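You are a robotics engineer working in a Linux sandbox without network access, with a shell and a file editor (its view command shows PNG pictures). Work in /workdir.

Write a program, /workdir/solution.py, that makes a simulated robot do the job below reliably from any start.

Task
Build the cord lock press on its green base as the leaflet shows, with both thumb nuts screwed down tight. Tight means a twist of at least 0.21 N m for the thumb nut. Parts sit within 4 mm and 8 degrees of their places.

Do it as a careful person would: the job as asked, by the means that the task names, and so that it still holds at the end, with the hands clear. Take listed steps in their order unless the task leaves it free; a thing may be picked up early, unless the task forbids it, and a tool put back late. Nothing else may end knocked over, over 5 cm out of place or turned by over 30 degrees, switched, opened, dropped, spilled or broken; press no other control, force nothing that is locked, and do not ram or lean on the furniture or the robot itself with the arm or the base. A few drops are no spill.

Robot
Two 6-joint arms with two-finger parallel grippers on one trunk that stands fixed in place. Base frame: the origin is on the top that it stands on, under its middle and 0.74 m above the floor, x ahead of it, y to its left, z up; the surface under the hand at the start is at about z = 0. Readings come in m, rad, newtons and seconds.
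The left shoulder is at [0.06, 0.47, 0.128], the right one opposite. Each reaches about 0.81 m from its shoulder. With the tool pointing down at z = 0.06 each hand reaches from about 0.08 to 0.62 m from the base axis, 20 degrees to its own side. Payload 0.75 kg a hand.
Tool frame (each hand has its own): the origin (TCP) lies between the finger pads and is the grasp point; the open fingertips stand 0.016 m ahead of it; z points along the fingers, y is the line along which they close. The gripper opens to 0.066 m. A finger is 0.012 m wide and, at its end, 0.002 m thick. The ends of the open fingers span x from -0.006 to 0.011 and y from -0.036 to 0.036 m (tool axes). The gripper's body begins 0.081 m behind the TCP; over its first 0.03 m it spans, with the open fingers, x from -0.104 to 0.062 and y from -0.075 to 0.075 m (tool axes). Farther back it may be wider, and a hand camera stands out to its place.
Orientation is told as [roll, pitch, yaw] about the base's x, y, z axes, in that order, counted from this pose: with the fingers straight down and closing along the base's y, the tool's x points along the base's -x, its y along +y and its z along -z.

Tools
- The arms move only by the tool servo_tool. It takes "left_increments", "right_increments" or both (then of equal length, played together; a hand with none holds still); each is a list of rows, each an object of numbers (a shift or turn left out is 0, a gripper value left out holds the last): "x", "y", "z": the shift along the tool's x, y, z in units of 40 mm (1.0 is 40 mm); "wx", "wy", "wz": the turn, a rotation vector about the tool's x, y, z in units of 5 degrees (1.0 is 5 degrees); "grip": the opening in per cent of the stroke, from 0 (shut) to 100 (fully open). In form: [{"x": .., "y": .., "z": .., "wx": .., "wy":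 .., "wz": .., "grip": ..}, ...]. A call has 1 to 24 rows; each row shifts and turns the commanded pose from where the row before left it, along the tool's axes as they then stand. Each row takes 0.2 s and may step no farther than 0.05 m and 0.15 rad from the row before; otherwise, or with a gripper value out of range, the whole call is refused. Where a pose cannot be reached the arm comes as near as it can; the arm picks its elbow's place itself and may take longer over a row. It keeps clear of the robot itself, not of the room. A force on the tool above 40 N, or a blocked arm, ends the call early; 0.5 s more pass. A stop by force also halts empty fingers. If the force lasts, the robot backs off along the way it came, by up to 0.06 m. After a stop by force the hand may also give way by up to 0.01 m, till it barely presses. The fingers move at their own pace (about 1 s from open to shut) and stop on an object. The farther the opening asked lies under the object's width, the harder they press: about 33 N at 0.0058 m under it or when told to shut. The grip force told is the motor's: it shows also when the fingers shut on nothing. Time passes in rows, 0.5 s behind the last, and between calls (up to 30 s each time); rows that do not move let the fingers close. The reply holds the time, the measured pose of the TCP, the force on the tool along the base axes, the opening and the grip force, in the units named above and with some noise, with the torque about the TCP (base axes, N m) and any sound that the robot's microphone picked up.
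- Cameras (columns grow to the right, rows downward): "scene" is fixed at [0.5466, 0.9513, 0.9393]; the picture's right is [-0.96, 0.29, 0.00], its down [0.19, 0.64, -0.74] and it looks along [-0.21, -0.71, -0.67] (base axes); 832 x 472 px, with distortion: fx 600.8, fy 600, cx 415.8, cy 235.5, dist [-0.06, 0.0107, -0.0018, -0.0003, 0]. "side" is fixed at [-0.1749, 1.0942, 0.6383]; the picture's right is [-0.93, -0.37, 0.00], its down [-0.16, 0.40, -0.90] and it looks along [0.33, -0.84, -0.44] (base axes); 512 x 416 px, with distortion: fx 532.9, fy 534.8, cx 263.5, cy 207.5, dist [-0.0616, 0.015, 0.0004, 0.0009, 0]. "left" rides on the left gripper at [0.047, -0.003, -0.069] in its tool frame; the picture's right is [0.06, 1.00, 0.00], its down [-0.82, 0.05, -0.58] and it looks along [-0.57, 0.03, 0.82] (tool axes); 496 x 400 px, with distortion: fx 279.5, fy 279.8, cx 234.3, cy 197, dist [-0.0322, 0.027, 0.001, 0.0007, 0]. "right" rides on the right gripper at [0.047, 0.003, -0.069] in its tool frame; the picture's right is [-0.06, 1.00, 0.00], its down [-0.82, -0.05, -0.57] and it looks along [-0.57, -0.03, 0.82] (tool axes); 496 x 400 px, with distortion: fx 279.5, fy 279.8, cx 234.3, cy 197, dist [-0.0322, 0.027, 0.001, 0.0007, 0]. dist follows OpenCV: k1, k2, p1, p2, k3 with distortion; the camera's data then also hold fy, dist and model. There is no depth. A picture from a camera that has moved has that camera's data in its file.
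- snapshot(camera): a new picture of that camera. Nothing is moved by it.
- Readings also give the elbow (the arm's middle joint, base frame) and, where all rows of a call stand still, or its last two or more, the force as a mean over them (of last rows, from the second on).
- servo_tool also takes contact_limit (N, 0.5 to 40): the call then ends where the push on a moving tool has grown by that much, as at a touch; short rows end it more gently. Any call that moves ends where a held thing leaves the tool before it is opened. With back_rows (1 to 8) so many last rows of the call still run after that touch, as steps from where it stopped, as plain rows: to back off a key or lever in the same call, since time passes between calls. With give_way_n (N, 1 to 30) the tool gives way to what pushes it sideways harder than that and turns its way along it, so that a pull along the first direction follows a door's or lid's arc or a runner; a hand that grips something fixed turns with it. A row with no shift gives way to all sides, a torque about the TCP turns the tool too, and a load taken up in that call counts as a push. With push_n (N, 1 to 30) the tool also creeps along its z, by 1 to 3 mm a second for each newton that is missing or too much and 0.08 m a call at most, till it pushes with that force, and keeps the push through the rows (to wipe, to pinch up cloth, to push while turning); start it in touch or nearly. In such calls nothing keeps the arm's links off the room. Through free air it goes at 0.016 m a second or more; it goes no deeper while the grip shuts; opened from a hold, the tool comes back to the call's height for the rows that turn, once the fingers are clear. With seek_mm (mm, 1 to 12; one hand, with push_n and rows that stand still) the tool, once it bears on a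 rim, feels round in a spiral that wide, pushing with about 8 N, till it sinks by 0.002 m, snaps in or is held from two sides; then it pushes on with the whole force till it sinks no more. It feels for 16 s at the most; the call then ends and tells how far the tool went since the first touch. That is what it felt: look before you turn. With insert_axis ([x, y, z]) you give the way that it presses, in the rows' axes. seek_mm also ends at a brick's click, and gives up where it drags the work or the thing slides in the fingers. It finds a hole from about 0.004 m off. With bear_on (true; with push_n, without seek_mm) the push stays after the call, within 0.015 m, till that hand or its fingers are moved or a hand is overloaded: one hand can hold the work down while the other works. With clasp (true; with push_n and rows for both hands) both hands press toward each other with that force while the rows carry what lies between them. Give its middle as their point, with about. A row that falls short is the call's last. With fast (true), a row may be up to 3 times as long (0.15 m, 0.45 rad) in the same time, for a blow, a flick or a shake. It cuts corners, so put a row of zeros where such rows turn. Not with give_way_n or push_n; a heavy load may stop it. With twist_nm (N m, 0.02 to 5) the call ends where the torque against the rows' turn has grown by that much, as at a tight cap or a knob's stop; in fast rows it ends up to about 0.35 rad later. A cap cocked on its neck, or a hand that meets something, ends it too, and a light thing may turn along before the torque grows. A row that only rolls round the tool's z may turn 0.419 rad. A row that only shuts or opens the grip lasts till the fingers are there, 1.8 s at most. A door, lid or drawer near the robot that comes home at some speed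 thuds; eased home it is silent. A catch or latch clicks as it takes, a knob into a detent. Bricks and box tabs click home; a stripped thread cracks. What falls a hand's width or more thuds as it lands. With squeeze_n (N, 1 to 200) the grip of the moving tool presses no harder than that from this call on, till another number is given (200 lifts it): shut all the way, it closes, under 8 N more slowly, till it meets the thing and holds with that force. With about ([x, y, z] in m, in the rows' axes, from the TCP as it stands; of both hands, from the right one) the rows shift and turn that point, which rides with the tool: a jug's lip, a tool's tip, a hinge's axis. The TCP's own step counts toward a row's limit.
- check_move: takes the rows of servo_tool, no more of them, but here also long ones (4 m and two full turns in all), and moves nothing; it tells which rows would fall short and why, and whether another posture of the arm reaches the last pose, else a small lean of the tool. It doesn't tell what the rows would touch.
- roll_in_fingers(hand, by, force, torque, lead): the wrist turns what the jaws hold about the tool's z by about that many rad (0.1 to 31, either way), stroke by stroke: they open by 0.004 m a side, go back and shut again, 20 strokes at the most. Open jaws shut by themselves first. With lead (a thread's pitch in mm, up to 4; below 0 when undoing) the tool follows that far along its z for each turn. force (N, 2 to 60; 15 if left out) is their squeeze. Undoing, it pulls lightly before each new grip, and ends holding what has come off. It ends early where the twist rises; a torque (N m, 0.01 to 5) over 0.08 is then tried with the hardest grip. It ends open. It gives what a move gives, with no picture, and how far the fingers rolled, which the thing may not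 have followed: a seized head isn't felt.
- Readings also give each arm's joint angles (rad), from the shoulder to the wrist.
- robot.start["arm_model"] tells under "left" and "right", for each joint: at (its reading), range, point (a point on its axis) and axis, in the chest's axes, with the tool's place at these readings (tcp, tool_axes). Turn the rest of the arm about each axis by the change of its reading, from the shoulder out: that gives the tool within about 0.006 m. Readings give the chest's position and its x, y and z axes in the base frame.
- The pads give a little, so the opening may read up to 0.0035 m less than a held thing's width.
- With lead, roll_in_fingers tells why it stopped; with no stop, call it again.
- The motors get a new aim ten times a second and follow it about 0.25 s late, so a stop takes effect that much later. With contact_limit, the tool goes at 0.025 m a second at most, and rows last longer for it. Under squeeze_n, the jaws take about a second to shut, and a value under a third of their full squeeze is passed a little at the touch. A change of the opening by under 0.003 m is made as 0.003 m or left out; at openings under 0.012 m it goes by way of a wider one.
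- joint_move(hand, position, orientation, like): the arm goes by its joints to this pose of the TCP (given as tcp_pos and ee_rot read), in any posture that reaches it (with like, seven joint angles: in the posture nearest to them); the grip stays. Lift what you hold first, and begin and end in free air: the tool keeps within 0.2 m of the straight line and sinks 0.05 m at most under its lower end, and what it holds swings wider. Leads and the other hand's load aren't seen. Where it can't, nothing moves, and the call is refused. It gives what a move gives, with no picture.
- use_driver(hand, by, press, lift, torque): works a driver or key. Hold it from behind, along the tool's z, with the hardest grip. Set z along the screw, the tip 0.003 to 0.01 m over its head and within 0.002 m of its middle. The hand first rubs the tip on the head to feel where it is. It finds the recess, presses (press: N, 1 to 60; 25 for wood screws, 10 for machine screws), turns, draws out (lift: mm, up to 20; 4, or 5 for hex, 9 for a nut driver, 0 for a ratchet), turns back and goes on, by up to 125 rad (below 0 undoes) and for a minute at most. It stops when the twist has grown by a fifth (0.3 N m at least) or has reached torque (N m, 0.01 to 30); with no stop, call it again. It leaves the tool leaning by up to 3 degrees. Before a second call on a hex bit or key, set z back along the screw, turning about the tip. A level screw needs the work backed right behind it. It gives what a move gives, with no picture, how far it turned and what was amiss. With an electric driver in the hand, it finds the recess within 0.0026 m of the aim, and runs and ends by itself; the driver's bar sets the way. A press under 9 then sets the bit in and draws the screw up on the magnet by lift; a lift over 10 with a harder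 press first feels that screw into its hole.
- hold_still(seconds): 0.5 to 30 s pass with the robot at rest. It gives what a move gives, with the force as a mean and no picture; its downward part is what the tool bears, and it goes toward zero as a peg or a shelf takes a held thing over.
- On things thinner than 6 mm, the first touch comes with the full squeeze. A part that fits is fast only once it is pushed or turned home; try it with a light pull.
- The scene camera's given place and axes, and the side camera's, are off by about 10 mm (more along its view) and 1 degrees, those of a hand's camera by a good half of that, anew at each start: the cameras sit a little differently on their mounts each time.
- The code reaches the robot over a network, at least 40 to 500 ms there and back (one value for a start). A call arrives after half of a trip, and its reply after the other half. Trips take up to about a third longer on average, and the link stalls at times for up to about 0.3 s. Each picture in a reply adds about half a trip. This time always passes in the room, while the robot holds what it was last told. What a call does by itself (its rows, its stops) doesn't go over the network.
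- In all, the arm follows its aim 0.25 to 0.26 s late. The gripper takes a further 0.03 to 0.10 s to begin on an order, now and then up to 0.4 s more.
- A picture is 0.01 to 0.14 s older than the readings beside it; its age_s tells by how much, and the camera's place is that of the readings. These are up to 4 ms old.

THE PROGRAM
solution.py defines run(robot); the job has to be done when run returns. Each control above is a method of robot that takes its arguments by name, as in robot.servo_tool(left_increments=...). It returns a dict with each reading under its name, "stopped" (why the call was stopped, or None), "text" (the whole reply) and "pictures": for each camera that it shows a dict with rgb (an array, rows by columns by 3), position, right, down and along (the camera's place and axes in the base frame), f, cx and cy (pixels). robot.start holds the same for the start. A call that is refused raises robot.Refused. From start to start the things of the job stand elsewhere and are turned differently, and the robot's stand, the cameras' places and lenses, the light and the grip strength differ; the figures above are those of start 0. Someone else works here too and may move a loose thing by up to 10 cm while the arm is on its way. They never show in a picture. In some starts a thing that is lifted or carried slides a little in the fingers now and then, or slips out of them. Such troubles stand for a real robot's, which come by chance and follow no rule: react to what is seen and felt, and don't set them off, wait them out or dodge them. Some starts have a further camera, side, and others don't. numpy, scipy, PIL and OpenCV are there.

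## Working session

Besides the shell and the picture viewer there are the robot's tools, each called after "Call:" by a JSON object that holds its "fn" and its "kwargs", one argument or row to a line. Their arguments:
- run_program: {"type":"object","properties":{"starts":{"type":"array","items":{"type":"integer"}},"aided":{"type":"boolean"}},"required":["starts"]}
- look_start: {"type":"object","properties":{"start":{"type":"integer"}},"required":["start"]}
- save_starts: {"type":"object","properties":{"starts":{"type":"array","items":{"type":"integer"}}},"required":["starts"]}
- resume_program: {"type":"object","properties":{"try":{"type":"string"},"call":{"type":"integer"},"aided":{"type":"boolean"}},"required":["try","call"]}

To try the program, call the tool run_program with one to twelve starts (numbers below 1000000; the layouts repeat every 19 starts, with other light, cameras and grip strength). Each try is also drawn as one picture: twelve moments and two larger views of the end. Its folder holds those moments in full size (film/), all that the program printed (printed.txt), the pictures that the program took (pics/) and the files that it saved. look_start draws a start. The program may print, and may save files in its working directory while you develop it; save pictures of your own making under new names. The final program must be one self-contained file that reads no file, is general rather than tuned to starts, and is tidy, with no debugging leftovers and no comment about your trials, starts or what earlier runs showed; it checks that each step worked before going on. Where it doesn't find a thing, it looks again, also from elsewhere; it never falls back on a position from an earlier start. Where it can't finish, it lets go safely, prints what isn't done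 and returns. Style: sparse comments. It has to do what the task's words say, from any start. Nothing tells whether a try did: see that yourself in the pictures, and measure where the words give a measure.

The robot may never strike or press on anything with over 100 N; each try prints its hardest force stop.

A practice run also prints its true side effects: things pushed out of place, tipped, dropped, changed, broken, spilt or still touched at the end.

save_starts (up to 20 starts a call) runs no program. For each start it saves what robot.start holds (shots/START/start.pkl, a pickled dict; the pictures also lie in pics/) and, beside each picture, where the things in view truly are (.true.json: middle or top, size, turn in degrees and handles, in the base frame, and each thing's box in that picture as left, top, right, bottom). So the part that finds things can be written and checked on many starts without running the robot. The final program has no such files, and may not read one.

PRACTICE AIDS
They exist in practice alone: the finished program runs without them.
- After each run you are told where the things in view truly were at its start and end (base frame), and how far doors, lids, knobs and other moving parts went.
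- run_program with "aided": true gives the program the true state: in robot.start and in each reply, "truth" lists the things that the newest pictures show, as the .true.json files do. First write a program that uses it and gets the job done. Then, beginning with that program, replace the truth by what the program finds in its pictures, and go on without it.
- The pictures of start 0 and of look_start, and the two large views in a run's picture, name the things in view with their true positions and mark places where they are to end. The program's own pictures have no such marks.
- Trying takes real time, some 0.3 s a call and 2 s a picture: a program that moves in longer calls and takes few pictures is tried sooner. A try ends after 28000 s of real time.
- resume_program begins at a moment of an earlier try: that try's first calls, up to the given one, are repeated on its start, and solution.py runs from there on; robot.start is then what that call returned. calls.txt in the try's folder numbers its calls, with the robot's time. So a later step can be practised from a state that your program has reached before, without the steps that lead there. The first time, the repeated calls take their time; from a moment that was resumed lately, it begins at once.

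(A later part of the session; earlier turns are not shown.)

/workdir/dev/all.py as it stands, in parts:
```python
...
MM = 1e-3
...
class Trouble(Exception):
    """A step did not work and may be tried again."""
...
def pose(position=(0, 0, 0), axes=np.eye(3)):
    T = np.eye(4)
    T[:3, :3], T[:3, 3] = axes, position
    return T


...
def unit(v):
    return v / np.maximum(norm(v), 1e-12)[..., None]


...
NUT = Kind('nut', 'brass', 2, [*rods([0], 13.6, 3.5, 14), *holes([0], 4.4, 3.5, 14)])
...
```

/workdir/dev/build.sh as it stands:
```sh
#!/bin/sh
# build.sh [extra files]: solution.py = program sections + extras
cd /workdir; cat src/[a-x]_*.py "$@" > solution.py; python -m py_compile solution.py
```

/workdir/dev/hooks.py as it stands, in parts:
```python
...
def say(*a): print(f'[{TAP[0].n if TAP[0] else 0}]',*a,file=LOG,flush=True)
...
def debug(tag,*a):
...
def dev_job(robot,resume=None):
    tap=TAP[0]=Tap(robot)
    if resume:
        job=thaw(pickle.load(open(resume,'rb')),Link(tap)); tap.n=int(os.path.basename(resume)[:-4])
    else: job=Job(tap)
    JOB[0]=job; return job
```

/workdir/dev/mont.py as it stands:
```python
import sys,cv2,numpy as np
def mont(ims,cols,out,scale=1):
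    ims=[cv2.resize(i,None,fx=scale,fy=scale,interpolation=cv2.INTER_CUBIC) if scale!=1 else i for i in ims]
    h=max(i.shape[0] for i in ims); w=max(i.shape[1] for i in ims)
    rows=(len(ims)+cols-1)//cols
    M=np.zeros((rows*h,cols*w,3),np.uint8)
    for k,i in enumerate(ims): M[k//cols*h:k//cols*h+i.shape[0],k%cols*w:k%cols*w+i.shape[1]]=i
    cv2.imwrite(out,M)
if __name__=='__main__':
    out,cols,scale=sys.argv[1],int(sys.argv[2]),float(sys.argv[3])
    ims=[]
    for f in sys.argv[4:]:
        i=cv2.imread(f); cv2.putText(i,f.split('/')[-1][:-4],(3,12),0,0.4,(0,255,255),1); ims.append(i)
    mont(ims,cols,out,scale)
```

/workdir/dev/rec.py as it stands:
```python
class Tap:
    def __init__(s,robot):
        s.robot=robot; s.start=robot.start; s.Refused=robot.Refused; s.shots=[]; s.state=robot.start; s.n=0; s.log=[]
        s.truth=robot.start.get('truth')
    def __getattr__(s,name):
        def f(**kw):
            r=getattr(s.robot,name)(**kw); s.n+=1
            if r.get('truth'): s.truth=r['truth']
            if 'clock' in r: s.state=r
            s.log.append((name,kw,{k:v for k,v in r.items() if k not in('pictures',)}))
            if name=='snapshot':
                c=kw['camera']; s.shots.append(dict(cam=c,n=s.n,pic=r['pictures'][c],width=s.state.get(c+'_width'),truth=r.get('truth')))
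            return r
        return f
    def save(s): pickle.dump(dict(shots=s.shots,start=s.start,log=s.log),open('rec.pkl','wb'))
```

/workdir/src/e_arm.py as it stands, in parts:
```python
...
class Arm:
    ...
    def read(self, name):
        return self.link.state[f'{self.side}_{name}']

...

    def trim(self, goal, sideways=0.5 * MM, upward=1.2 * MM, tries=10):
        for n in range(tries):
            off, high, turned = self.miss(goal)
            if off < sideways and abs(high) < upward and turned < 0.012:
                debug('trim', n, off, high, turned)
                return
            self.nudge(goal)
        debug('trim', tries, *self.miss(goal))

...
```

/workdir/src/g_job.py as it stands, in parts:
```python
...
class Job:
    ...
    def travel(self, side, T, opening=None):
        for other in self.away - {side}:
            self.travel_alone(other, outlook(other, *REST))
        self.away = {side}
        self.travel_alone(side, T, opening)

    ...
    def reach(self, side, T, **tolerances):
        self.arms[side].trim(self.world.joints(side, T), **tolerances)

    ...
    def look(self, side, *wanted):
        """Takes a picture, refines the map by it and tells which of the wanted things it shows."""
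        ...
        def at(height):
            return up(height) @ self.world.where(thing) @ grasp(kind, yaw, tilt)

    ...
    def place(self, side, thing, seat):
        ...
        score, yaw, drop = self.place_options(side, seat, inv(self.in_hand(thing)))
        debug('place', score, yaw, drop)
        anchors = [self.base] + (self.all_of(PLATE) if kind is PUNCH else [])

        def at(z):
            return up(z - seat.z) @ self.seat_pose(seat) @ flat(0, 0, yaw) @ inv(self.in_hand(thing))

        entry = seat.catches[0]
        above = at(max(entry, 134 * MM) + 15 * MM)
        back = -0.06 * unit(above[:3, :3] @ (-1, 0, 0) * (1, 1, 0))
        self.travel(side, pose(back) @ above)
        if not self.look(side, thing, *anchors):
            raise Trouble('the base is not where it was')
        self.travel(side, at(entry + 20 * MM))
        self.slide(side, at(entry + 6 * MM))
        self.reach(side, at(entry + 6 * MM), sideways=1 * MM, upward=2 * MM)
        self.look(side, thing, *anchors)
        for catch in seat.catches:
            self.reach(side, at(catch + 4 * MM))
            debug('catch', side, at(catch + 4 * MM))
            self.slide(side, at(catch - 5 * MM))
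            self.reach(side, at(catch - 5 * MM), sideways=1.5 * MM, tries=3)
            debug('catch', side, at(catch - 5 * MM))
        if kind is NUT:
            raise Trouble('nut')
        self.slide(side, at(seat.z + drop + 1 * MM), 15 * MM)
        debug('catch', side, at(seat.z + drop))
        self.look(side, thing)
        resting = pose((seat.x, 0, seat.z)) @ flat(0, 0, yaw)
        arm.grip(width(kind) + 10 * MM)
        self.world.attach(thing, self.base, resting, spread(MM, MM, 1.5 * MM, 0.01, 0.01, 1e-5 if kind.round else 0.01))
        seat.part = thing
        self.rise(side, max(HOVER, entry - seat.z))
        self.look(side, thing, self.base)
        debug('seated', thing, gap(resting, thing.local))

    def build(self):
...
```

```bash
cd /workdir; cat runs/008_start4/log.txt | cut -c1-230
```

```text
[22] fingers 925 [0.07 0.24]
[43] fingers 873 [0.17 0.5 ]
[43] CHECKPOINT t=65 real=78
[43] plan left nest [0.16 0.22] -180.0 0.0 0.0
[43] route left 1 0.0
[46] look nest=True [163.84 219.7   -0.03] T[0.163, 0.224, 0.013] -156.0 0 missing: []
[48]   trim n=0 [0.44 0.16 2.03]
[51] look nest=True [163.29 219.29  -0.03] T[0.163, 0.224, 0.013] -156.0 0 missing: []
[54]   trim n=3 [ 0.47 -0.69  3.52]
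[55] gripped 0.0248 33.0
[58] look nest=True hand [-0.97 -0.19 28.39] axis [  0.46  -0.25 -57.29] missing: []
[58] place 0.6555590214142818 -0.5235987755982988 0
[58] route left 3 0.0
[62] look nest=True hand [-1.04 -0.45 28.21] axis [  0.58  -0.07 -57.29] base=True [142.12 -41.46  -0.38] -93.0 T[0.14, -0.04, 0.067] -93.0 0 missing: []
[62] route left 3 0.0
[67]   trim n=3 [0.67 1.95 2.01]
[68] look nest=True hand [-1.05 -0.46 27.77] axis [  1.11  -0.12 -57.28] base=True [142.4  -41.26  -0.32] -93.2 T[0.14, -0.04, 0.067] -93.0 0 missing: []
[78]   trim n=10 [0.16 1.05 4.77]
[78]   at [-0.16 -0.03  1.03] F [0.3, -5.3, -2.3] lag [ -3.88 -21.24   9.62  -0.45  -8.17  -6.2 ]
[80]   trim n=1 [0.47 0.57 2.67]
[80]   at [-0.15  0.43  0.59] F [-0.3, 3.4, 1.5] lag [ 2.22  3.3   9.02 -2.42  1.08  3.61]
[81]   at [-0.03 -0.12  2.3 ] F [1.0, 0.8, 2.8] lag [ 2.27  5.28  7.65 -2.41 -3.3   5.26]
[82] look nest=True hand [-1.57 -0.46 28.21] axis [  1.58  -0.26 -57.27] missing: []
[86] look nest=True [141.83 -42.39  14.1 ] T[0.14, -0.04, 0.028] 81.0 0 base=True [142.15 -41.38  -0.3 ] -93.1 T[0.14, -0.04, 0.067] -93.0 0 missing: []
[86] SEATED nest [ 1.02  0.29  0.4   4.91  0.94 -0.  ]
[86] CHECKPOINT t=144 real=144
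[86] plan right nest [ 0.39 -0.1 ] -90.0 0.0 -0.036000000000000004
[86] route left 3 0.0
[87] route right 1 0.0
[89] look nest=True [385.04 -97.71   0.04] T[0.383, -0.096, 0.013] 90.0 0 missing: []
[94]   trim n=3 [0.21 0.48 5.36]
[97] look nest=True [385.19 -97.5    0.01] T[0.383, -0.096, 0.013] 90.0 0 missing: []
[97]   trim n=0 [0.5  0.95 5.66]
[98] gripped 0.0238 33.5
[101] look nest=True hand [-0.19  0.36 29.82] axis [  1.14   0.01 -57.28] missing: []
[101] place 0.4833921910688386 -1.5707963267948966 0
[101] route right 1 0.0
[104] look nest=True hand [-0.09  0.42 29.84] axis [  0.35   0.09 -57.29] base=True [141.23 -41.67  -0.26] -93.3 T[0.14, -0.04, 0.067] -93.0 0 missing: []
[104] route right 1 0.0
[109]   trim n=3 [ 0.14 -0.91  2.67]
[110] look nest=True hand [-0.08  0.49 29.56] axis [  0.76   0.11 -57.29] base=True [140.31 -41.77  -0.23] -93.0 T[0.14, -0.04, 0.067] -93.0 0 missing: []
[120]   trim n=10 [ 0.27 -1.39  2.32]
[120]   at [ 0.11  0.19 -1.44] F [1.0, -2.2, 1.5] lag [ 3.26  4.85 -4.2  -1.36  0.52  2.88]
[124]   trim n=3 [1.12 1.66 5.53]
[124]   at [-0.17  1.14  1.67] F [0.4, 5.9, 8.1] lag [ 1.65  7.1  22.92 -1.41  8.95  3.04]
[125]   at [-0.22  0.81  4.75] F [-1.0, -2.2, 5.0] lag [ 1.63 11.38 24.22 -3.58  8.76  2.94]
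[126] look nest=True hand [-0.17  0.47 29.62] axis [  0.85   0.11 -57.29] missing: []
[130] look nest=True [142.37  -5.52  14.  ] T[0.142, -0.004, 0.028] -93.0 0 base=True [140.54 -41.73  -0.22] -93.0 T[0.14, -0.04, 0.067] -93.0 0 missing: []
[130] SEATED nest [ 0.09 -0.26  0.22 -4.22  1.52  0.  ]
[130] CHECKPOINT t=202 real=198
[130] plan right nest [ 0.39 -0.04] -180.0 -10.0 0.036000000000000004
[130] route right 3 0.0
[132] look nest=True [390.61 -44.4    0.09] T[0.389, -0.043, 0.013] 42.0 0 missing: []
[136]   trim n=2 [0.9  0.23 3.88]
[139] look nest=True [390.95 -44.51   0.06] T[0.389, -0.043, 0.013] 42.0 0 missing: ['punch']
[145]   trim n=6 [0.61 0.59 4.28]
[146] gripped 0.0241 32.9
[149] look nest=True hand [-2.38  0.37 30.09] axis [ 10.3    0.   -56.36] missing: []
[149] place 0.5522580598715954 0.5235987755982988 0
[149] route right 1 0.0
[151] look nest=True hand [-2.07  0.45 29.03] axis [ 10.22   0.12 -56.38] base=True [140.81 -41.61  -0.27] -93.0 T[0.14, -0.04, 0.067] -93.0 0 missing: []
[151] route right 3 0.0
[154]   trim n=1 [ 0.67 -1.11  2.75]
[155] look nest=True hand [-2.13  0.45 29.25] axis [ 10.32   0.15 -56.36] base=True [139.84 -41.3   -0.24] -92.9 T[0.14, -0.04, 0.067] -93.0 0 missing: []
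[157]   trim n=2 [ 0.3  -0.98  3.17]
[157]   at [ 0.22 -0.22 -0.99] F [0.0, -1.9, 2.5] lag [  6.53   3.77   8.78  -2.19 -11.52   9.62]
[161]   trim n=3 [ 2.31 -1.51 17.06]
[161]   at [ 1.14 -2.08 -1.45] F [-0.9, -0.1, 12.0] lag [-3.46 17.47 17.1  12.21 -3.88 -7.64]
[162]   at [ 1.12 -1.71  1.75] F [1.4, 3.1, 9.6] lag [  1.55   2.7   14.62   8.54 -13.92  -3.96]
[163] look nest=True hand [-1.89  0.48 28.77] axis [ 12.43   0.16 -55.93] missing: []
[167] look nest=True [138.36 -77.1   14.61] T[0.138, -0.075, 0.028] -25.0 0 base=True [140.24 -41.52  -0.24] -92.9 T[0.14, -0.04, 0.067] -93.0 0 missing: []
[167] SEATED nest [-0.34  0.14  0.84  3.44 -0.61 -0.  ]
[167] CHECKPOINT t=247 real=242
[167] plan left collar [ 0.3  -0.02] -135.0 29.999999999999996 -0.07200000000000001
[167] route right 3 0.0
[168] route left 1 0.0
[170] look collar=True [295.46 -23.98   0.3 ] T[0.294, -0.023, 0.01] -167.0 0 missing: ['punch']
[172]   trim n=0 [1.02 0.25 4.99]
[175] look collar=True [295.41 -24.26   0.28] T[0.294, -0.023, 0.01] -167.0 0 missing: []
[185]   trim n=10 [0.96 0.24 6.97]
[186] gripped 0.0221 32.9
[189] look collar=True hand [ 8.7  -0.43 24.1 ] axis [-29.24  -0.41 -49.27] missing: []
[189] place 0.8012204077098308 2.0943951023931953 0.007
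[189] route left 1 0.0
[191] look collar=True hand [ 8.35 -0.48 24.59] axis [-28.06  -0.32 -49.95] base=True [140.96 -41.79  -0.22] -92.8 T[0.14, -0.04, 0.067] -93.0 0 missing: []
[191] route left 3 0.0
[194]   trim n=0 [ 0.55 -0.65  5.93]
[195] look collar=True hand [ 8.41 -0.45 24.52] axis [-27.99  -0.32 -49.99] base=True [140.8  -41.64  -0.21] -92.8 T[0.14, -0.04, 0.067] -93.0 0 missing: []
[195]   trim n=0 [0.44 1.16 5.81]
[195]   at [0.19 0.37 1.18] F [0.5, -0.8, 3.0] lag [ 3.15  9.62  8.67 11.32  0.79 -5.58]
[196]   trim n=0 [0.83 0.56 1.31]
[196]   at [-0.4  -0.72  0.55] F [0.5, -1.8, 3.0] lag [ 2.92  7.92 12.88  8.97 -2.77 -6.38]
[198]   trim n=2 [0.36 0.05 4.55]
[198]   at [-0.23 -0.28  0.04] F [0.3, -2.4, 2.5] lag [-5.69  5.56 15.19  0.5  -8.31  3.7 ]
[200]   trim n=1 [ 0.55 -0.49  7.76]
[200]   at [-0.51 -0.35 -0.5 ] F [-1.9, -0.2, 3.1] lag [-5.6  14.16  8.95 -1.92  1.28 -3.67]
[206]   at [-0.48 -0.52  2.78] F [-1.7, -5.3, 4.6] lag [-12.99  13.79  16.44  -7.16   5.82   1.34]
[207] look collar=True hand [ 8.48 -0.38 24.42] axis [-27.91  -0.37 -50.04] missing: []
[214] look collar=None [144.3   30.29  21.83] T[0.144, 0.032, 0.032] -143.0 0 base=True [140.55 -41.62  -0.17] -93.0 T[0.14, -0.04, 0.067] -93.0 0 missing: []
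[214] SEATED collar [0. 0. 0. 0. 0. 0.]
[214] CHECKPOINT t=311 real=308
[214] plan right collar [0.26 0.19] 75.0 29.999999999999996 0.07200000000000001
[214] route left 1 0.0
[215] route right 1 0.0
[217] look collar=True [257.58 190.35   0.  ] T[0.26, 0.192, 0.01] 174.0 0 missing: []
[224]   trim n=5 [ 0.79 -1.65  7.48]
[227] look collar=True [257.46 190.5   -0.02] T[0.26, 0.192, 0.01] 174.0 0 missing: []
[237]   trim n=10 [1.56 1.92 7.19]
[238] gripped 0.0224 33.2
[241] look collar=True hand [ 5.48  0.32 23.35] axis [-28.68   0.08 -49.6 ] missing: []
[241] place 0.8181097721392883 2.356194490192345 0.007
[241] route right 1 0.0
[243] look collar=True hand [ 6.22  0.39 21.79] axis [-29.1   -0.14 -49.35] base=True [140.55 -41.63  -0.15] -93.0 T[0.14, -0.04, 0.067] -93.0 0 missing: []
[243] route right 3 0.0
[246]   trim n=0 [0.61 0.76 7.01]
[247] look collar=True hand [ 6.33  0.41 21.68] axis [-29.22  -0.26 -49.29] base=True [141.04 -41.88  -0.14] -92.9 T[0.14, -0.04, 0.067] -93.0 0 missing: []
[252]   trim n=5 [ 0.44 -0.73  7.27]
[252]   at [ 0.42 -0.11 -0.76] F [0.2, -1.1, 0.9] lag [ 5.48  8.82  3.47  7.84 -7.84  0.88]
[254]   trim n=1 [1.2  0.63 5.66]
[254]   at [-1.21  0.22  0.62] F [-0.7, 1.3, 1.7] lag [-7.1  11.35  8.42  7.2   4.79 -3.2 ]
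[264]   trim n=10 [ 1.16 -1.97  9.68]
[264]   at [ 1.18 -0.24 -1.88] F [-0.3, -2.6, 0.5] lag [ 0.33  7.3   5.12  2.42 -6.12  4.42]
[266]   trim n=1 [0.11 0.94 4.83]
[266]   at [ 0.02 -0.02  0.97] F [0.0, 0.4, 1.2] lag [-1.39  7.78  9.51  4.6   3.53  0.57]
[272]   at [-1.29  0.99  0.86] F [-1.1, 6.5, 3.9] lag [-13.65  10.93  19.49  -7.08  -5.46  -1.64]
[273] look collar=True hand [ 6.41  0.41 21.59] axis [-29.46  -0.24 -49.14] missing: []
[280] look collar=None [ 137.87 -113.98   21.87] T[0.136, -0.112, 0.032] -137.0 0 base=True [141.58 -42.08  -0.13] -93.0 T[0.14, -0.04, 0.067] -93.0 0 missing: []
[280] SEATED collar [0. 0. 0. 0. 0. 0.]
[280] CHECKPOINT t=392 real=386
[280] plan left spring [0.47 0.2 ] -90.0 0.0 -0.07200000000000001
[280] route right 1 0.0
[281] route left 1 0.0
[283] look spring=True [469.61 202.83  -0.13] T[0.469, 0.204, 0.023] -154.0 0 missing: []
[286]   trim n=2 [ 0.36 -0.62  8.7 ]
[290] look spring=True [469.7  202.03  -0.15] T[0.469, 0.204, 0.023] -154.0 0 missing: []
[293]   trim n=3 [ 0.44 -0.78  1.64]
[294] gripped 0.0194 32.5
[297] look spring=True hand [-0.02 -0.4  29.62] axis [ -0.2    0.03 -57.3 ] missing: []
[297] place 0.8344627042559152 1.5707963267948966 0
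[297] route left 1 0.0
[299] look spring=True hand [ 0.27 -0.54 29.48] axis [ -0.45   0.08 -57.29] base=True [140.2  -42.68  -0.1 ] -92.9 T[0.14, -0.04, 0.067] -93.0 0 missing: []
[299] route left 3 0.0
[302]   trim n=0 [ 0.51 -0.98  1.94]
[303] look spring=True hand [ 0.48 -0.52 29.04] axis [ -0.77   0.1  -57.29] base=True [140.07 -41.92  -0.1 ] -92.9 T[0.14, -0.04, 0.067] -93.0 0 missing: []
[313]   trim n=10 [0.72 0.38 4.94]
[313]   at [ 0.71 -0.1   0.38] F [-0.7, 2.2, -1.1] lag [ 3.17 -0.13 -5.5   2.27  1.49 -0.35]
[314]   trim n=0 [ 0.36 -0.38  5.17]
[314]   at [-0.09  0.35 -0.38] F [0.9, -5.4, 1.8] lag [ 3.53 -0.13  6.72  1.84 -1.95 -2.78]
[318]   trim n=4 [0.25 0.7  6.  ]
[318]   at [ 0.19 -0.16  0.68] F [-1.0, 1.8, -0.2] lag [-5.6  -0.01  1.66  0.31 -4.3   1.93]
[321]   trim n=2 [ 0.87 -0.01  9.23]
[321]   at [-0.63  0.6  -0.01] F [-0.1, 5.7, -3.8] lag [ 3.34  5.85 -7.95  1.75  5.58 -0.13]
[326]   at [ 0.45 -0.09  0.7 ] F [0.6, -2.0, 5.7] lag [-5.66  7.52 13.26  1.01  3.71  1.66]
[327] look spring=True hand [ 1.56 -0.6  27.72] axis [ -1.85   0.16 -57.27] missing: []
[333] look spring=True [143.93  30.93  41.44] T[0.145, 0.033, 0.065] -160.0 0 base=True [139.8  -42.02  -0.1 ] -92.9 T[0.14, -0.04, 0.067] -93.0 0 missing: ['collar']
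[333] SEATED spring [ 0.38  1.07 -0.47 -3.65  4.62  0.  ]
[333] CHECKPOINT t=457 real=445
[333] plan right spring [ 0.43 -0.15] -29.999999999999996 0.0 0.07200000000000001
[333] route left 3 0.0
[334] route right 1 0.0
[336] look spring=True [ 430.68 -149.04    0.16] T[0.429, -0.147, 0.023] -173.0 0 missing: []
[341]   trim n=4 [0.85 1.02 8.83]
[346] look spring=True [ 430.93 -149.19    0.19] T[0.429, -0.147, 0.023] -173.0 0 missing: ['holder']
[353]   trim n=7 [0.55 1.09 7.67]
[354] gripped 0.0207 32.8
[357] look spring=True hand [ 0.46  0.2  31.08] axis [ -0.63   0.12 -57.29] missing: []
[357] place 0.8404744912420472 -2.6179938779914944 0
[357] route right 1 0.0
[360] look spring=True hand [ 0.02  0.3  31.46] axis [  0.87   0.18 -57.29] base=True [140.8  -40.96  -0.06] -93.1 T[0.14, -0.04, 0.067] -93.0 0 missing: []
[360] route right 3 0.0
[363]   trim n=1 [ 0.26 -1.7   5.44]
[364] look spring=True hand [-0.05  0.33 31.74] axis [  2.41   0.2  -57.24] base=True [140.62 -41.07  -0.06] -93.0 T[0.14, -0.04, 0.067] -93.0 0 missing: []
[374]   trim n=10 [ 0.82 -2.07  2.51]
[374]   at [ 0.75  0.26 -2.05] F [-1.9, -6.1, -2.4] lag [-1.42  4.94 -7.07 -0.55  3.05 -0.57]
[376]   trim n=1 [ 0.7  -0.03  2.47]
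[376]   at [0.68 0.1  0.  ] F [0.0, 1.2, 2.9] lag [-1.49  5.25 15.78 -0.2  -7.97 -6.91]
[381]   trim n=5 [ 0.5  -0.26  6.5 ]
[381]   at [-0.51 -0.03 -0.35] F [0.2, 0.8, 0.5] lag [-1.29  3.07 14.76 -5.19 -4.02 -2.09]
[382]   trim n=0 [1.32 0.59 5.46]
[382]   at [1.1  0.73 0.64] F [0.9, 1.0, 3.3] lag [ 6.6   3.09 17.04 -2.15 -8.39  3.68]
[388]   at [0.77 0.22 1.7 ] F [-0.6, 0.2, 6.9] lag [-3.01 15.34 10.38 -2.11 -5.72 -7.52]
[389] look spring=True hand [ 0.75  0.41 31.59] axis [  1.7    0.32 -57.27] missing: ['collar']
[395] look spring=True [ 138.19 -113.8    40.76] T[0.138, -0.112, 0.065] -56.0 0 base=True [140.87 -40.85  -0.06] -92.9 T[0.14, -0.04, 0.067] -93.0 0 missing: []
[395] SEATED spring [-1.4  -0.44 -1.18  4.35 -7.14 -0.  ]
[395] CHECKPOINT t=530 real=510
[395] plan left plate [0.33 0.1 ] 0.0 0.0 0.0
[395] route right 3 0.0
[396] route left 1 0.0
[398] look plate=True [328.92 100.68   0.13] -80.7 T[0.329, 0.101, 0.006] -81.0 0 missing: []
[400]   trim n=0 [0.44 0.73 6.19]
[403] look plate=True [329.18 100.31   0.13] -80.8 T[0.329, 0.101, 0.006] -81.0 0 missing: []
[406]   trim n=3 [ 0.65 -1.    6.19]
[407] gripped 0.0337 32.8
[410] look plate=True hand [-0.62 -0.38 17.59] axis [ -0.24  -0.09 -57.3 ] missing: ['nut']
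[410] place 1.03 0 0
[410] route left 3 0.0
[412] look plate=True hand [ 0.72 -0.44 19.67] axis [ -1.85  -0.13 -57.27] base=None [140.67 -40.22  -0.06] -93.8 T[0.14, -0.04, 0.067] -93.0 0 missing: ['spring']
[412] Traceback (most recent call last):
  File "solution.py", line 1511, in run
    job.survey(); job.build()
                  ~~~~~~~~~^^
  File "solution.py", line 1389, in build
    self.place(side, thing, seat)
    ~~~~~~~~~~^^^^^^^^^^^^^^^^^^^
  File "solution.py", line 1353, in place
    raise Trouble('the base is not where it was')
<run_path>.Trouble: the base is not where it was
```

View /workdir/runs/008_start4/film.png

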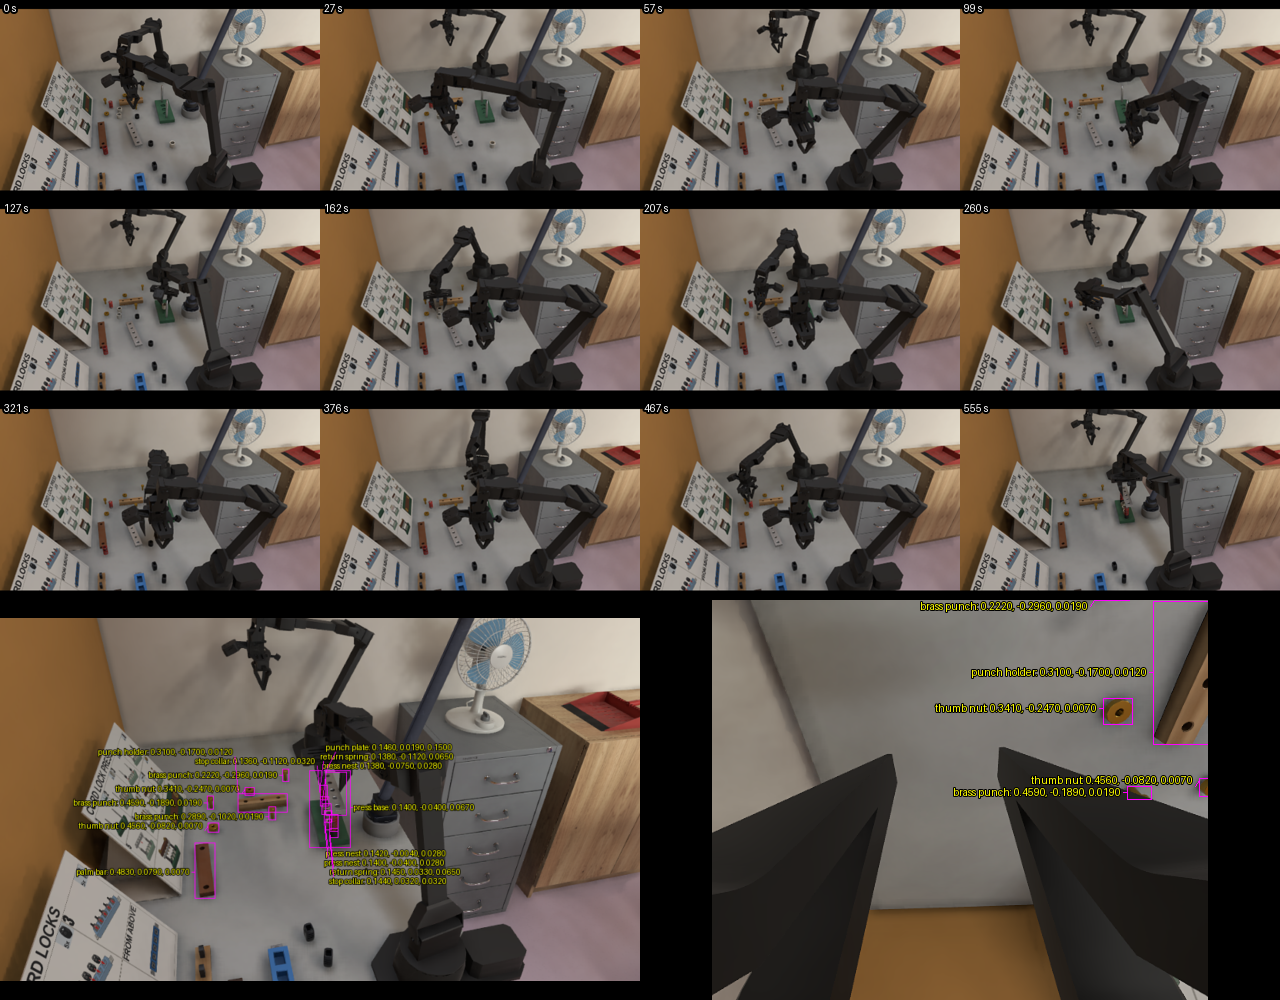

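```bash
cd /workdir/runs/008_start4/ov; python ../../../dev/mont.py /workdir/dev/v.png 3 0.72 0051.jpg 0068.jpg 0195.jpg 0214.jpg 0303.jpg 0395.jpg 0403.jpg 0410.jpg 0412.jpg
```

```text
(no output)
```

View /workdir/dev/v.png

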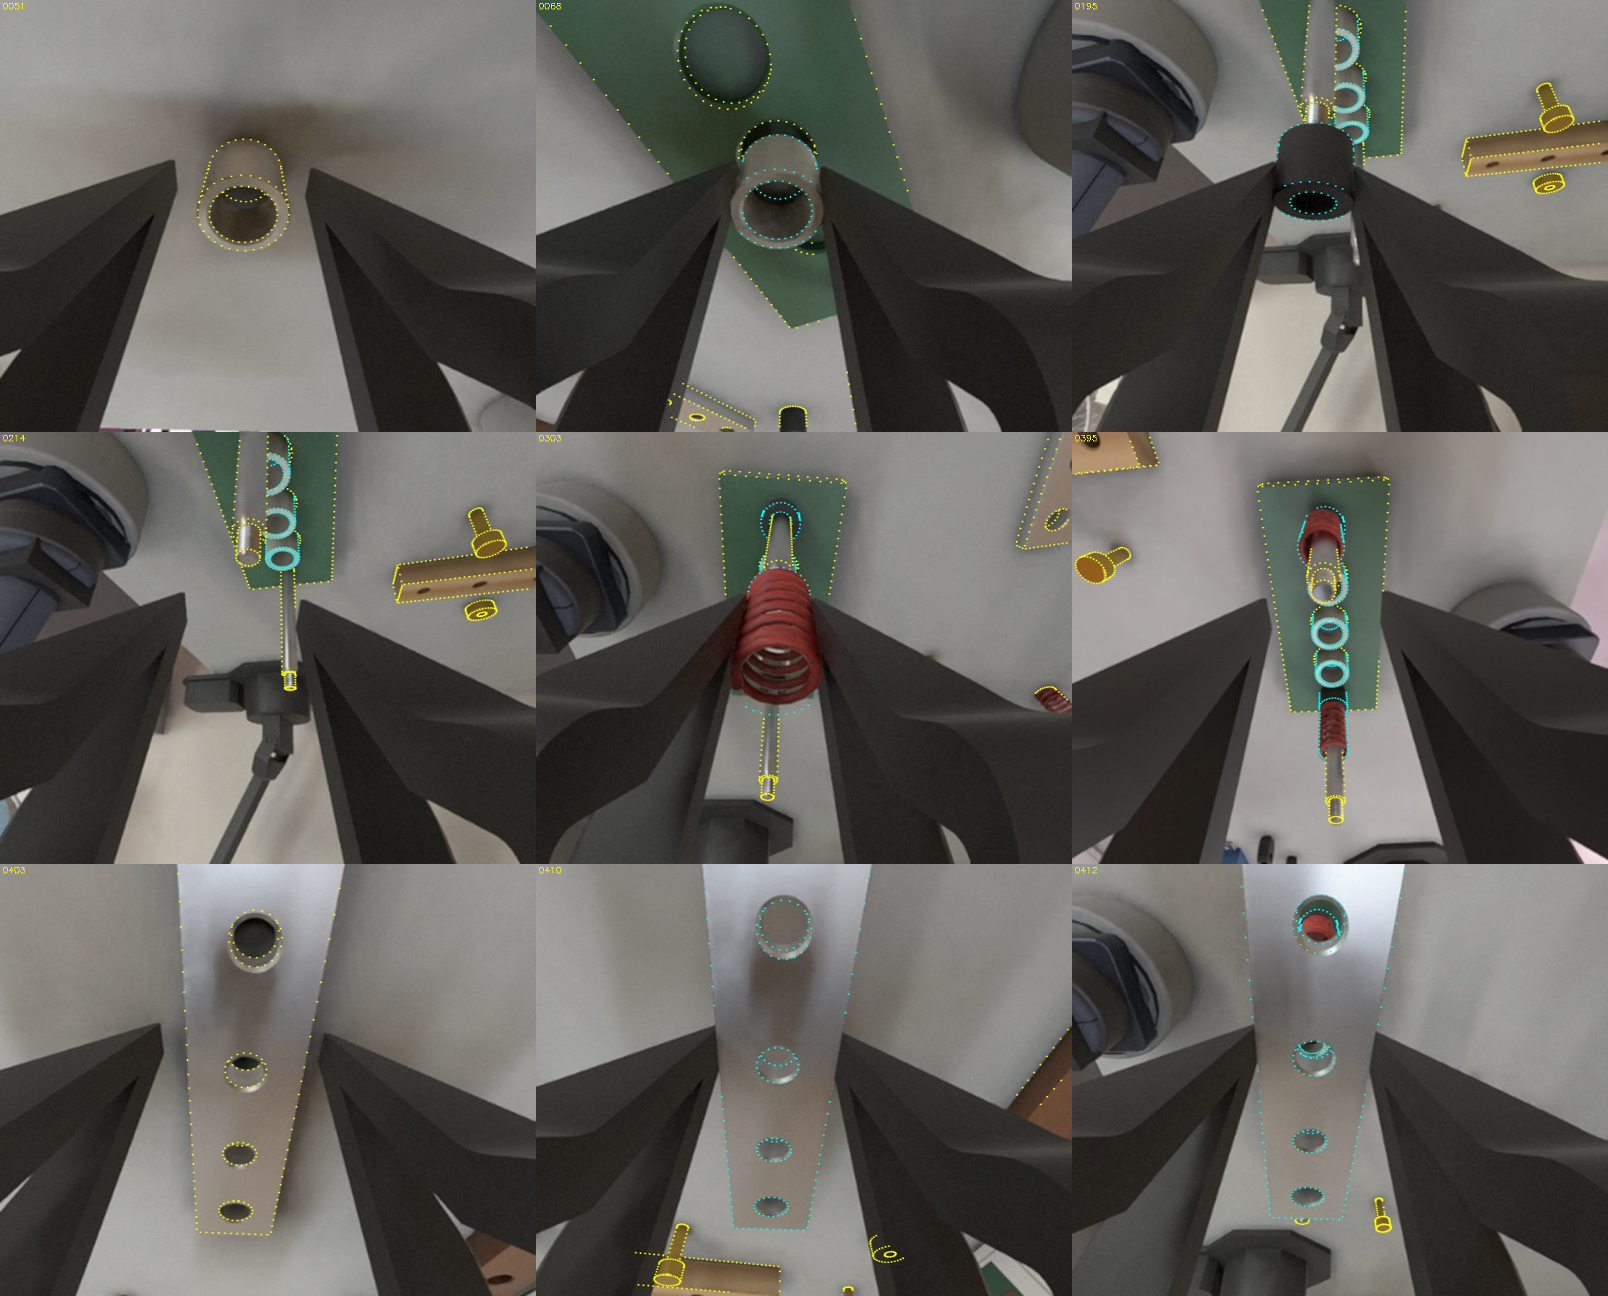

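```bash
cd /workdir; export OMP_NUM_THREADS=1; python - <<'E'
s=open('src/g_job.py').read()
old=s[s.index("        above = at(max(entry, 134 * MM) + 15 * MM)"):s.index("        self.travel(side, at(entry + 20 * MM))")]
new='''        above = at(max(entry, 134 * MM) + 15 * MM)
        ahead = unit(above[:3, 0] * (-1, -1, 0))
        aside = np.cross((0, 0, 1), ahead)
        vantages = [-0.06 * ahead] if kind.round else [-0.03 * ahead + 0.045 * aside, -0.03 * ahead - 0.045 * aside]
        seen = False
        for shift in vantages:
            self.travel(side, pose(shift) @ above)
            seen |= self.look(side, thing, *anchors)
        if not seen:
            raise Trouble('the base is not where it was')
'''
s=s.replace(old,new)
s=s.replace("""        if kind is NUT:
            raise Trouble('nut')
""","")
s=s.replace("""        for catch in seat.catches:
            self.reach(side, at(catch + 4 * MM))
""","""        if kind is NUT:
            debug('checkpoint', self)
            raise Trouble('nut')
        for catch in seat.catches:
            self.reach(side, at(catch + 4 * MM))
""")
open('src/g_job.py','w').write(s)
s=open('src/e_arm.py').read()
s=s.replace("upward=1.2 * MM, tries=10","upward=2.2 * MM, tries=8")
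open('src/e_arm.py','w').write(s)
E
cat > dev/x4.py <<'E'
def run(robot):
    job=dev_job(robot,RESUME)
    try:
        job.build()
    except Exception:
        say(traceback.format_exc()); print(traceback.format_exc()[-100:])
    TAP[0].save()
E
cat > dev/res.sh <<'E'
#!/bin/sh
# res.sh try call [script]
cd /workdir; echo "RESUME='/workdir/runs/$1/ck/$2.pkl'" > dev/_r.py; dev/build.sh src/y_tools.py dev/rec.py dev/hooks.py dev/_r.py ${3:-dev/x4.py}
E
chmod +x dev/res.sh; dev/res.sh 008_start4 395; sed -n '393,398p' runs/008_start4/calls.txt | cut -c1-150
```

```text
393 528.6 s servo_tool
394 530.3 s servo_tool
395 530.5 s snapshot
396 534.7 s servo_tool
397 538.2 s servo_tool
398 538.3 s snapshot
```

Call:
{"fn": "resume_program", "kwargs": {
  "try": "008_start4",
  "call": 395,
  "aided": true
}}

```text
start 4: the program ran to its end; ended at 757 s after 167 calls; force stops 0; side effects: pr bar is still touched; picture: runs/009_start4/film.png
truly, at the start (base frame, m): press base middle [0.14, -0.04, 0.067], turned -93.0 degrees; press nest middle [0.383, -0.096, 0.013], turned 90.0 degrees; brass punch middle [0.222, -0.296, 0.019], turned -95.0 degrees; press nest middle [0.163, 0.224, 0.013], turned -156.0 degrees; brass punch middle [0.289, -0.102, 0.019], turned -29.0 degrees; press nest middle [0.389, -0.043, 0.013], turned 42.0 degrees; brass punch middle [0.459, -0.189, 0.019], turned -12.0 degrees; stop collar middle [0.26, 0.192, 0.01], turned 174.0 degrees; return spring middle [0.469, 0.204, 0.023], turned -154.0 degrees; stop collar middle [0.294, -0.023, 0.01], turned -167.0 degrees; return spring middle [0.429, -0.147, 0.023], turned -173.0 degrees; punch plate middle [0.329, 0.101, 0.006], turned -81.0 degrees; palm bar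 middle [0.483, 0.079, 0.007], turned -87.0 degrees; thumb nut middle [0.456, -0.082, 0.007], turned 115.0 degrees; thumb nut middle [0.341, -0.247, 0.007], turned 94.0 degrees; punch holder middle [0.31, -0.17, 0.012], turned 0.0 degrees
truly, at the end (base frame, m): press base middle [0.14, -0.04, 0.067], turned -93.0 degrees; press nest middle [0.142, -0.004, 0.028], turned -93.0 degrees; brass punch middle [0.138, -0.076, 0.089], turned 171.0 degrees; press nest middle [0.14, -0.04, 0.028], turned 81.0 degrees; brass punch middle [0.14, -0.04, 0.089], turned -150.0 degrees; press nest middle [0.138, -0.075, 0.028], turned -25.0 degrees; brass punch middle [0.142, -0.003, 0.089], turned 106.0 degrees; stop collar middle [0.136, -0.112, 0.032], turned -137.0 degrees; return spring middle [0.145, 0.033, 0.064], turned -160.0 degrees; stop collar middle [0.144, 0.032, 0.032], turned -143.0 degrees; return spring middle [0.138, -0.112, 0.064], turned -56.0 degrees; punch plate middle [0.14, -0.039, 0.092], turned -93.0 degrees; palm bar middle [0.1, -0.009, 0.149], turned -93.0 degrees; thumb nut middle [0.456, -0.082, 0.007], turned 115.0 degrees; thumb nut middle [0.341, -0.247, 0.007], turned 94.0 degrees; punch holder middle [0.31, -0.17, 0.012], turned 0.0 degrees

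    raise Trouble('the base is not where it was')
<run_path>.Trouble: the base is not where it was
```

```bash
cd /workdir; grep -v trim runs/009_start4/log.txt | cut -c1-230; ls runs/009_start4/ov
```

```text
[395] CHECKPOINT t=530 real=538
[395] plan left plate [0.33 0.1 ] 0.0 0.0 0.0
[395] route right 3 0.0
[396] route left 1 0.0
[398] look plate=True [329.03 100.51   0.12] -80.8 T[0.329, 0.101, 0.006] -81.0 0 missing: []
[403] look plate=True [328.99 100.44   0.13] -80.9 T[0.329, 0.101, 0.006] -81.0 0 missing: ['punch']
[407] gripped 0.0337 33.2
[410] look plate=True hand [-0.27 -0.39 16.41] axis [  0.48   0.   -57.29] missing: ['nut']
[410] place 1.03 0 0
[410] route left 1 0.0
[412] look plate=True hand [-0.06 -0.42 16.19] axis [  0.45  -0.16 -57.29] base=True [139.83 -41.64  -0.06] -93.1 T[0.14, -0.04, 0.067] -93.0 0 missing: ['holder']
[412] route left 1 0.0
[414] look plate=True hand [-0.22 -0.5  18.95] axis [ -1.26  -0.22 -57.28] base=True [139.79 -41.97  -0.05] -92.9 T[0.14, -0.04, 0.067] -93.0 0 missing: []
[414] route left 1 0.0
[422] look plate=True hand [ 0.12 -0.45 19.72] axis [ -0.58  -0.18 -57.29] base=False [139.73 -41.6   -0.05] -92.9 T[0.14, -0.04, 0.067] -93.0 0 missing: ['base']
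[430]   at [ 0.13 -1.07 -2.89] F [-0.3, -0.7, -5.2] lag [  2.41 -27.58  -3.63  -1.11  -7.6   -4.36]
[431]   at [-0.08 -1.24 -0.27] F [2.0, -14.8, 0.3] lag [  2.14 -28.56  13.09  -1.6   -2.34   6.28]
[432]   at [ 0.11  0.06 -1.82] F [2.4, -14.6, 0.0] lag [  2.03 -28.37   8.56  -4.71   2.07   4.11]
[433]   at [0.3  1.34 1.87] F [2.7, -11.4, 1.4] lag [  2.38 -26.5   12.37  -3.68  -8.15  -1.4 ]
[436]   at [-0.29  0.25  1.69] F [0.2, -1.9, 1.7] lag [ 1.26  1.59 14.43  2.33 -6.79 -5.05]
[437] look plate=True hand [ 0.16 -0.43 19.75] axis [ -0.74  -0.19 -57.29] missing: ['base', 'nest']
[441] look plate=True [139.95 -41.82  86.84] -93.1 T[0.14, -0.04, 0.092] -93.0 0 base=True [140.2  -41.65  -0.05] -93.0 T[0.14, -0.04, 0.067] -93.0 0 missing: []
[441] SEATED plate [ 0.18 -0.25  0.39  2.86 -6.84 -1.55]
[441] CHECKPOINT t=583 real=609
[441] plan right punch [ 0.22 -0.3 ] -180.0 0.0 0.036000000000000004
[441] route left 1 0.0
[442] route right 1 0.0
[445] look punch=True [ 223.48 -298.54   -0.01] T[0.222, -0.296, 0.019] -95.0 0 missing: ['holder']
[450] look punch=True [ 224.11 -298.11    0.03] T[0.222, -0.296, 0.019] -95.0 0 missing: []
[453] gripped 0.0163 33.0
[456] look punch=True hand [-1.68  0.81 48.08] axis [  1.34  -0.69 -57.28] missing: ['holder']
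[456] place 0.9619314627572215 0.0 0.003
[456] route right 1 0.0
[458] look punch=True hand [-1.67  0.78 48.16] axis [  1.26  -0.64 -57.28] base=True [140.63 -41.32  -0.04] -92.9 T[0.14, -0.04, 0.067] -93.0 0 plate=True [140.04 -41.98  87.25] -92.9 T[0.14, -0.04, 0.092] -93.0 0 missing: ['colla
[458] route right 3 0.0
[462] look punch=True hand [-1.16  0.63 48.08] axis [  0.6   -0.48 -57.29] base=True [140.42 -42.15  -0.03] -92.9 T[0.14, -0.04, 0.067] -93.0 0 plate=True [139.86 -41.85  87.31] -93.1 T[0.14, -0.04, 0.092] -93.0 0 missing: []
[464]   at [ 0.41 -0.23  0.06] F [2.5, 8.6, 1.5] lag [  4.41 -17.5   16.89  -4.34  -7.23  -8.7 ]
[465]   at [0.28 0.   1.83] F [0.0, 0.8, 3.1] lag [ 4.06  4.27 17.98  1.78 -8.16 -7.76]
[467]   at [ 0.1  -0.51  1.32] F [0.5, 1.4, 2.9] lag [ 4.01  8.18 17.02  3.13 -5.08 -1.37]
[468] look punch=True hand [-1.6   0.68 48.07] axis [  1.25  -0.48 -57.28] missing: []
[472] look punch=True [139.06 -77.42  69.94] T[0.138, -0.076, 0.089] 171.0 0 base=True [140.77 -41.79  -0.02] -92.9 T[0.14, -0.04, 0.067] -93.0 0 missing: []
[472] SEATED punch [-0.33  0.09  0.46  0.96 -3.68 -0.  ]
[472] CHECKPOINT t=629 real=668
[472] plan right punch [ 0.46 -0.19] -180.0 0.0 -0.036000000000000004
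[472] route right 1 0.0
[474] look punch=True [ 460.74 -191.13   -0.2 ] T[0.459, -0.189, 0.019] -12.0 0 missing: []
[479] look punch=True [ 460.94 -191.03   -0.2 ] T[0.459, -0.189, 0.019] -12.0 0 missing: ['punch']
[480] gripped 0.0167 33.0
[483] look punch=True hand [-1.47 -0.12 44.83] axis [  0.32   0.4  -57.29] missing: []
[483] place 0.6666218787869121 -2.6179938779914944 0.003
[483] route right 3 0.003148409626038781
[487] look punch=True hand [-1.52  0.02 44.41] axis [  1.06   0.55 -57.28] base=True [140.63 -41.63  -0.  ] -92.8 T[0.14, -0.04, 0.067] -93.0 0 plate=True [140.03 -41.45  87.5 ] -92.9 T[0.14, -0.039, 0.092] -93.0 0 missing: []
[487] route right 3 0.0004911363433941461
[491] look punch=True hand [-1.72 -0.02 44.52] axis [  1.22   0.61 -57.28] base=True [140.57 -41.71  -0.  ] -93.1 T[0.14, -0.04, 0.067] -93.0 0 plate=True [140.37 -41.34  87.5 ] -93.2 T[0.14, -0.039, 0.092] -93.0 0 missing: []
[491]   at [0.13 0.09 1.35] F [2.2, 10.6, 1.6] lag [  7.92 -22.35  18.67  -5.78  -9.29  -4.85]
[493]   at [-0.4  -0.89  1.49] F [1.2, -0.3, 1.5] lag [ 7.72  1.42 17.46  2.12 -4.2   9.69]
[495]   at [-0.91  0.47  1.94] F [-0.5, 2.2, 2.0] lag [-2.43  5.63 16.06  2.2  -2.7  -7.7 ]
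[496] look punch=True hand [-2.03 -0.08 44.96] axis [  1.3    0.63 -57.28] missing: []
[500] look punch=True [143.34  -6.67  65.5 ] T[0.141, -0.003, 0.089] 106.0 0 base=True [140.74 -41.82  -0.  ] -93.0 T[0.14, -0.04, 0.067] -93.0 0 missing: []
[500] SEATED punch [-1.02 -0.25 -3.99  1.68 -7.96 -0.  ]
[500] CHECKPOINT t=673 real=728
[500] plan right punch [ 0.29 -0.1 ] -180.0 0.0 0.0
[500] route right 1 0.0
[503] look punch=True [ 290.31 -103.46    0.14] T[0.289, -0.102, 0.019] -29.0 0 missing: ['spring', 'punch']
[508] look punch=True [ 290.25 -103.56    0.1 ] T[0.289, -0.102, 0.019] -29.0 0 missing: []
[509] gripped 0.0167 33.0
[512] look punch=True hand [-0.27  0.3  45.92] axis [  0.77   0.   -57.29] missing: ['spring', 'punch']
[512] place 0.6502856657982139 -0.5235987755982988 0.003
[512] route right 3 0.0
[515] look punch=True hand [-0.23  0.31 46.11] axis [  0.55   0.   -57.29] base=True [140.64 -41.84  -0.02] -93.1 T[0.14, -0.04, 0.067] -93.0 0 plate=True [140.1  -41.01  87.51] -93.1 T[0.14, -0.039, 0.092] -93.0 0 missing: ['punc
[515] route right 1 0.0
[522] look punch=True hand [-0.35  0.49 46.11] axis [  0.74  -0.23 -57.29] base=True [140.16 -41.61  -0.02] -92.8 T[0.14, -0.04, 0.067] -93.0 0 plate=True [140.09 -40.68  87.5 ] -92.9 T[0.14, -0.039, 0.092] -93.0 0 missing: ['nest
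[529]   at [ 0.03 -0.08 -0.17] F [-1.8, -4.6, -2.3] lag [ 0.83  3.96 -1.5  -1.78 -0.7   6.7 ]
[530]   at [ 0.58 -0.58  1.06] F [0.3, 2.4, 1.6] lag [ 2.82  3.8  14.2  -2.98 -8.73 17.81]
[532]   at [-0.18 -0.64  2.01] F [1.0, 1.5, 2.5] lag [-1.17 13.75  3.91  3.74 -0.    0.  ]
[533] look punch=True hand [-0.68  0.5  46.45] axis [  0.95  -0.18 -57.29] missing: []
[537] look punch=True [139.93 -41.72  70.42] T[0.14, -0.04, 0.089] -150.0 0 base=True [140.16 -41.84  -0.01] -92.7 T[0.14, -0.04, 0.067] -93.0 0 missing: ['punch']
[537] SEATED punch [ 0.03 -0.26  0.93 -2.97 -2.59 -0.  ]
[537] CHECKPOINT t=723 real=795
[537] plan left bar [0.48 0.08] 0.0 10.0 0.0
[537] route right 1 0.0
[538] route left 1 0.0
[540] look bar=True [482.83  78.67  -0.04] -86.8 T[0.483, 0.079, 0.007] -87.0 0 missing: ['holder']
[547] look bar=True [482.63  78.58  -0.05] -86.8 T[0.483, 0.079, 0.007] -87.0 0 missing: ['holder', 'nut']
[555] gripped 0.033 33.2
[558] look bar=True hand [ 3.13 -0.4  20.07] axis [-10.04   0.13 -56.41] missing: []
[558] place 1.0141672906502428 0 0
[558] route left 1 0.0
[560] look bar=True hand [ 3.19 -0.39 20.01] axis [-10.06   0.1  -56.41] base=None [139.59 -42.76   0.  ] -92.8 T[0.14, -0.04, 0.067] -93.0 0 missing: []
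[560] route left 1 0.0
[562] look bar=True hand [ 3.14 -0.4  20.03] axis [-10.09   0.11 -56.4 ] base=False [139.34 -41.9    0.01] -93.2 T[0.14, -0.04, 0.067] -93.0 0 missing: ['base']
[562] Traceback (most recent call last):
  File "solution.py", line 1518, in run
    job.build()
    ~~~~~~~~~^^
  File "solution.py", line 1395, in build
    self.place(side, thing, seat)
    ~~~~~~~~~~^^^^^^^^^^^^^^^^^^^
  File "solution.py", line 1358, in place
    raise Trouble('the base is not where it was')
<run_path>.Trouble: the base is not where it was

0398.jpg
0403.jpg
0410.jpg
0412.jpg
0414.jpg
0422.jpg
0437.jpg
0441.jpg
0445.jpg
0450.jpg
0456.jpg
0458.jpg
0462.jpg
0468.jpg
0472.jpg
0474.jpg
0479.jpg
0483.jpg
0487.jpg
0491.jpg
0496.jpg
0500.jpg
0503.jpg
0508.jpg
0512.jpg
0515.jpg
0522.jpg
0533.jpg
0537.jpg
0540.jpg
0547.jpg
0558.jpg
0560.jpg
0562.jpg
```

```bash
cd /workdir/runs/009_start4/ov; python ../../../dev/mont.py /workdir/dev/v.png 3 0.72 0412.jpg 0414.jpg 0422.jpg 0441.jpg 0491.jpg 0500.jpg 0537.jpg 0560.jpg 0562.jpg
```

```text
(no output)
```

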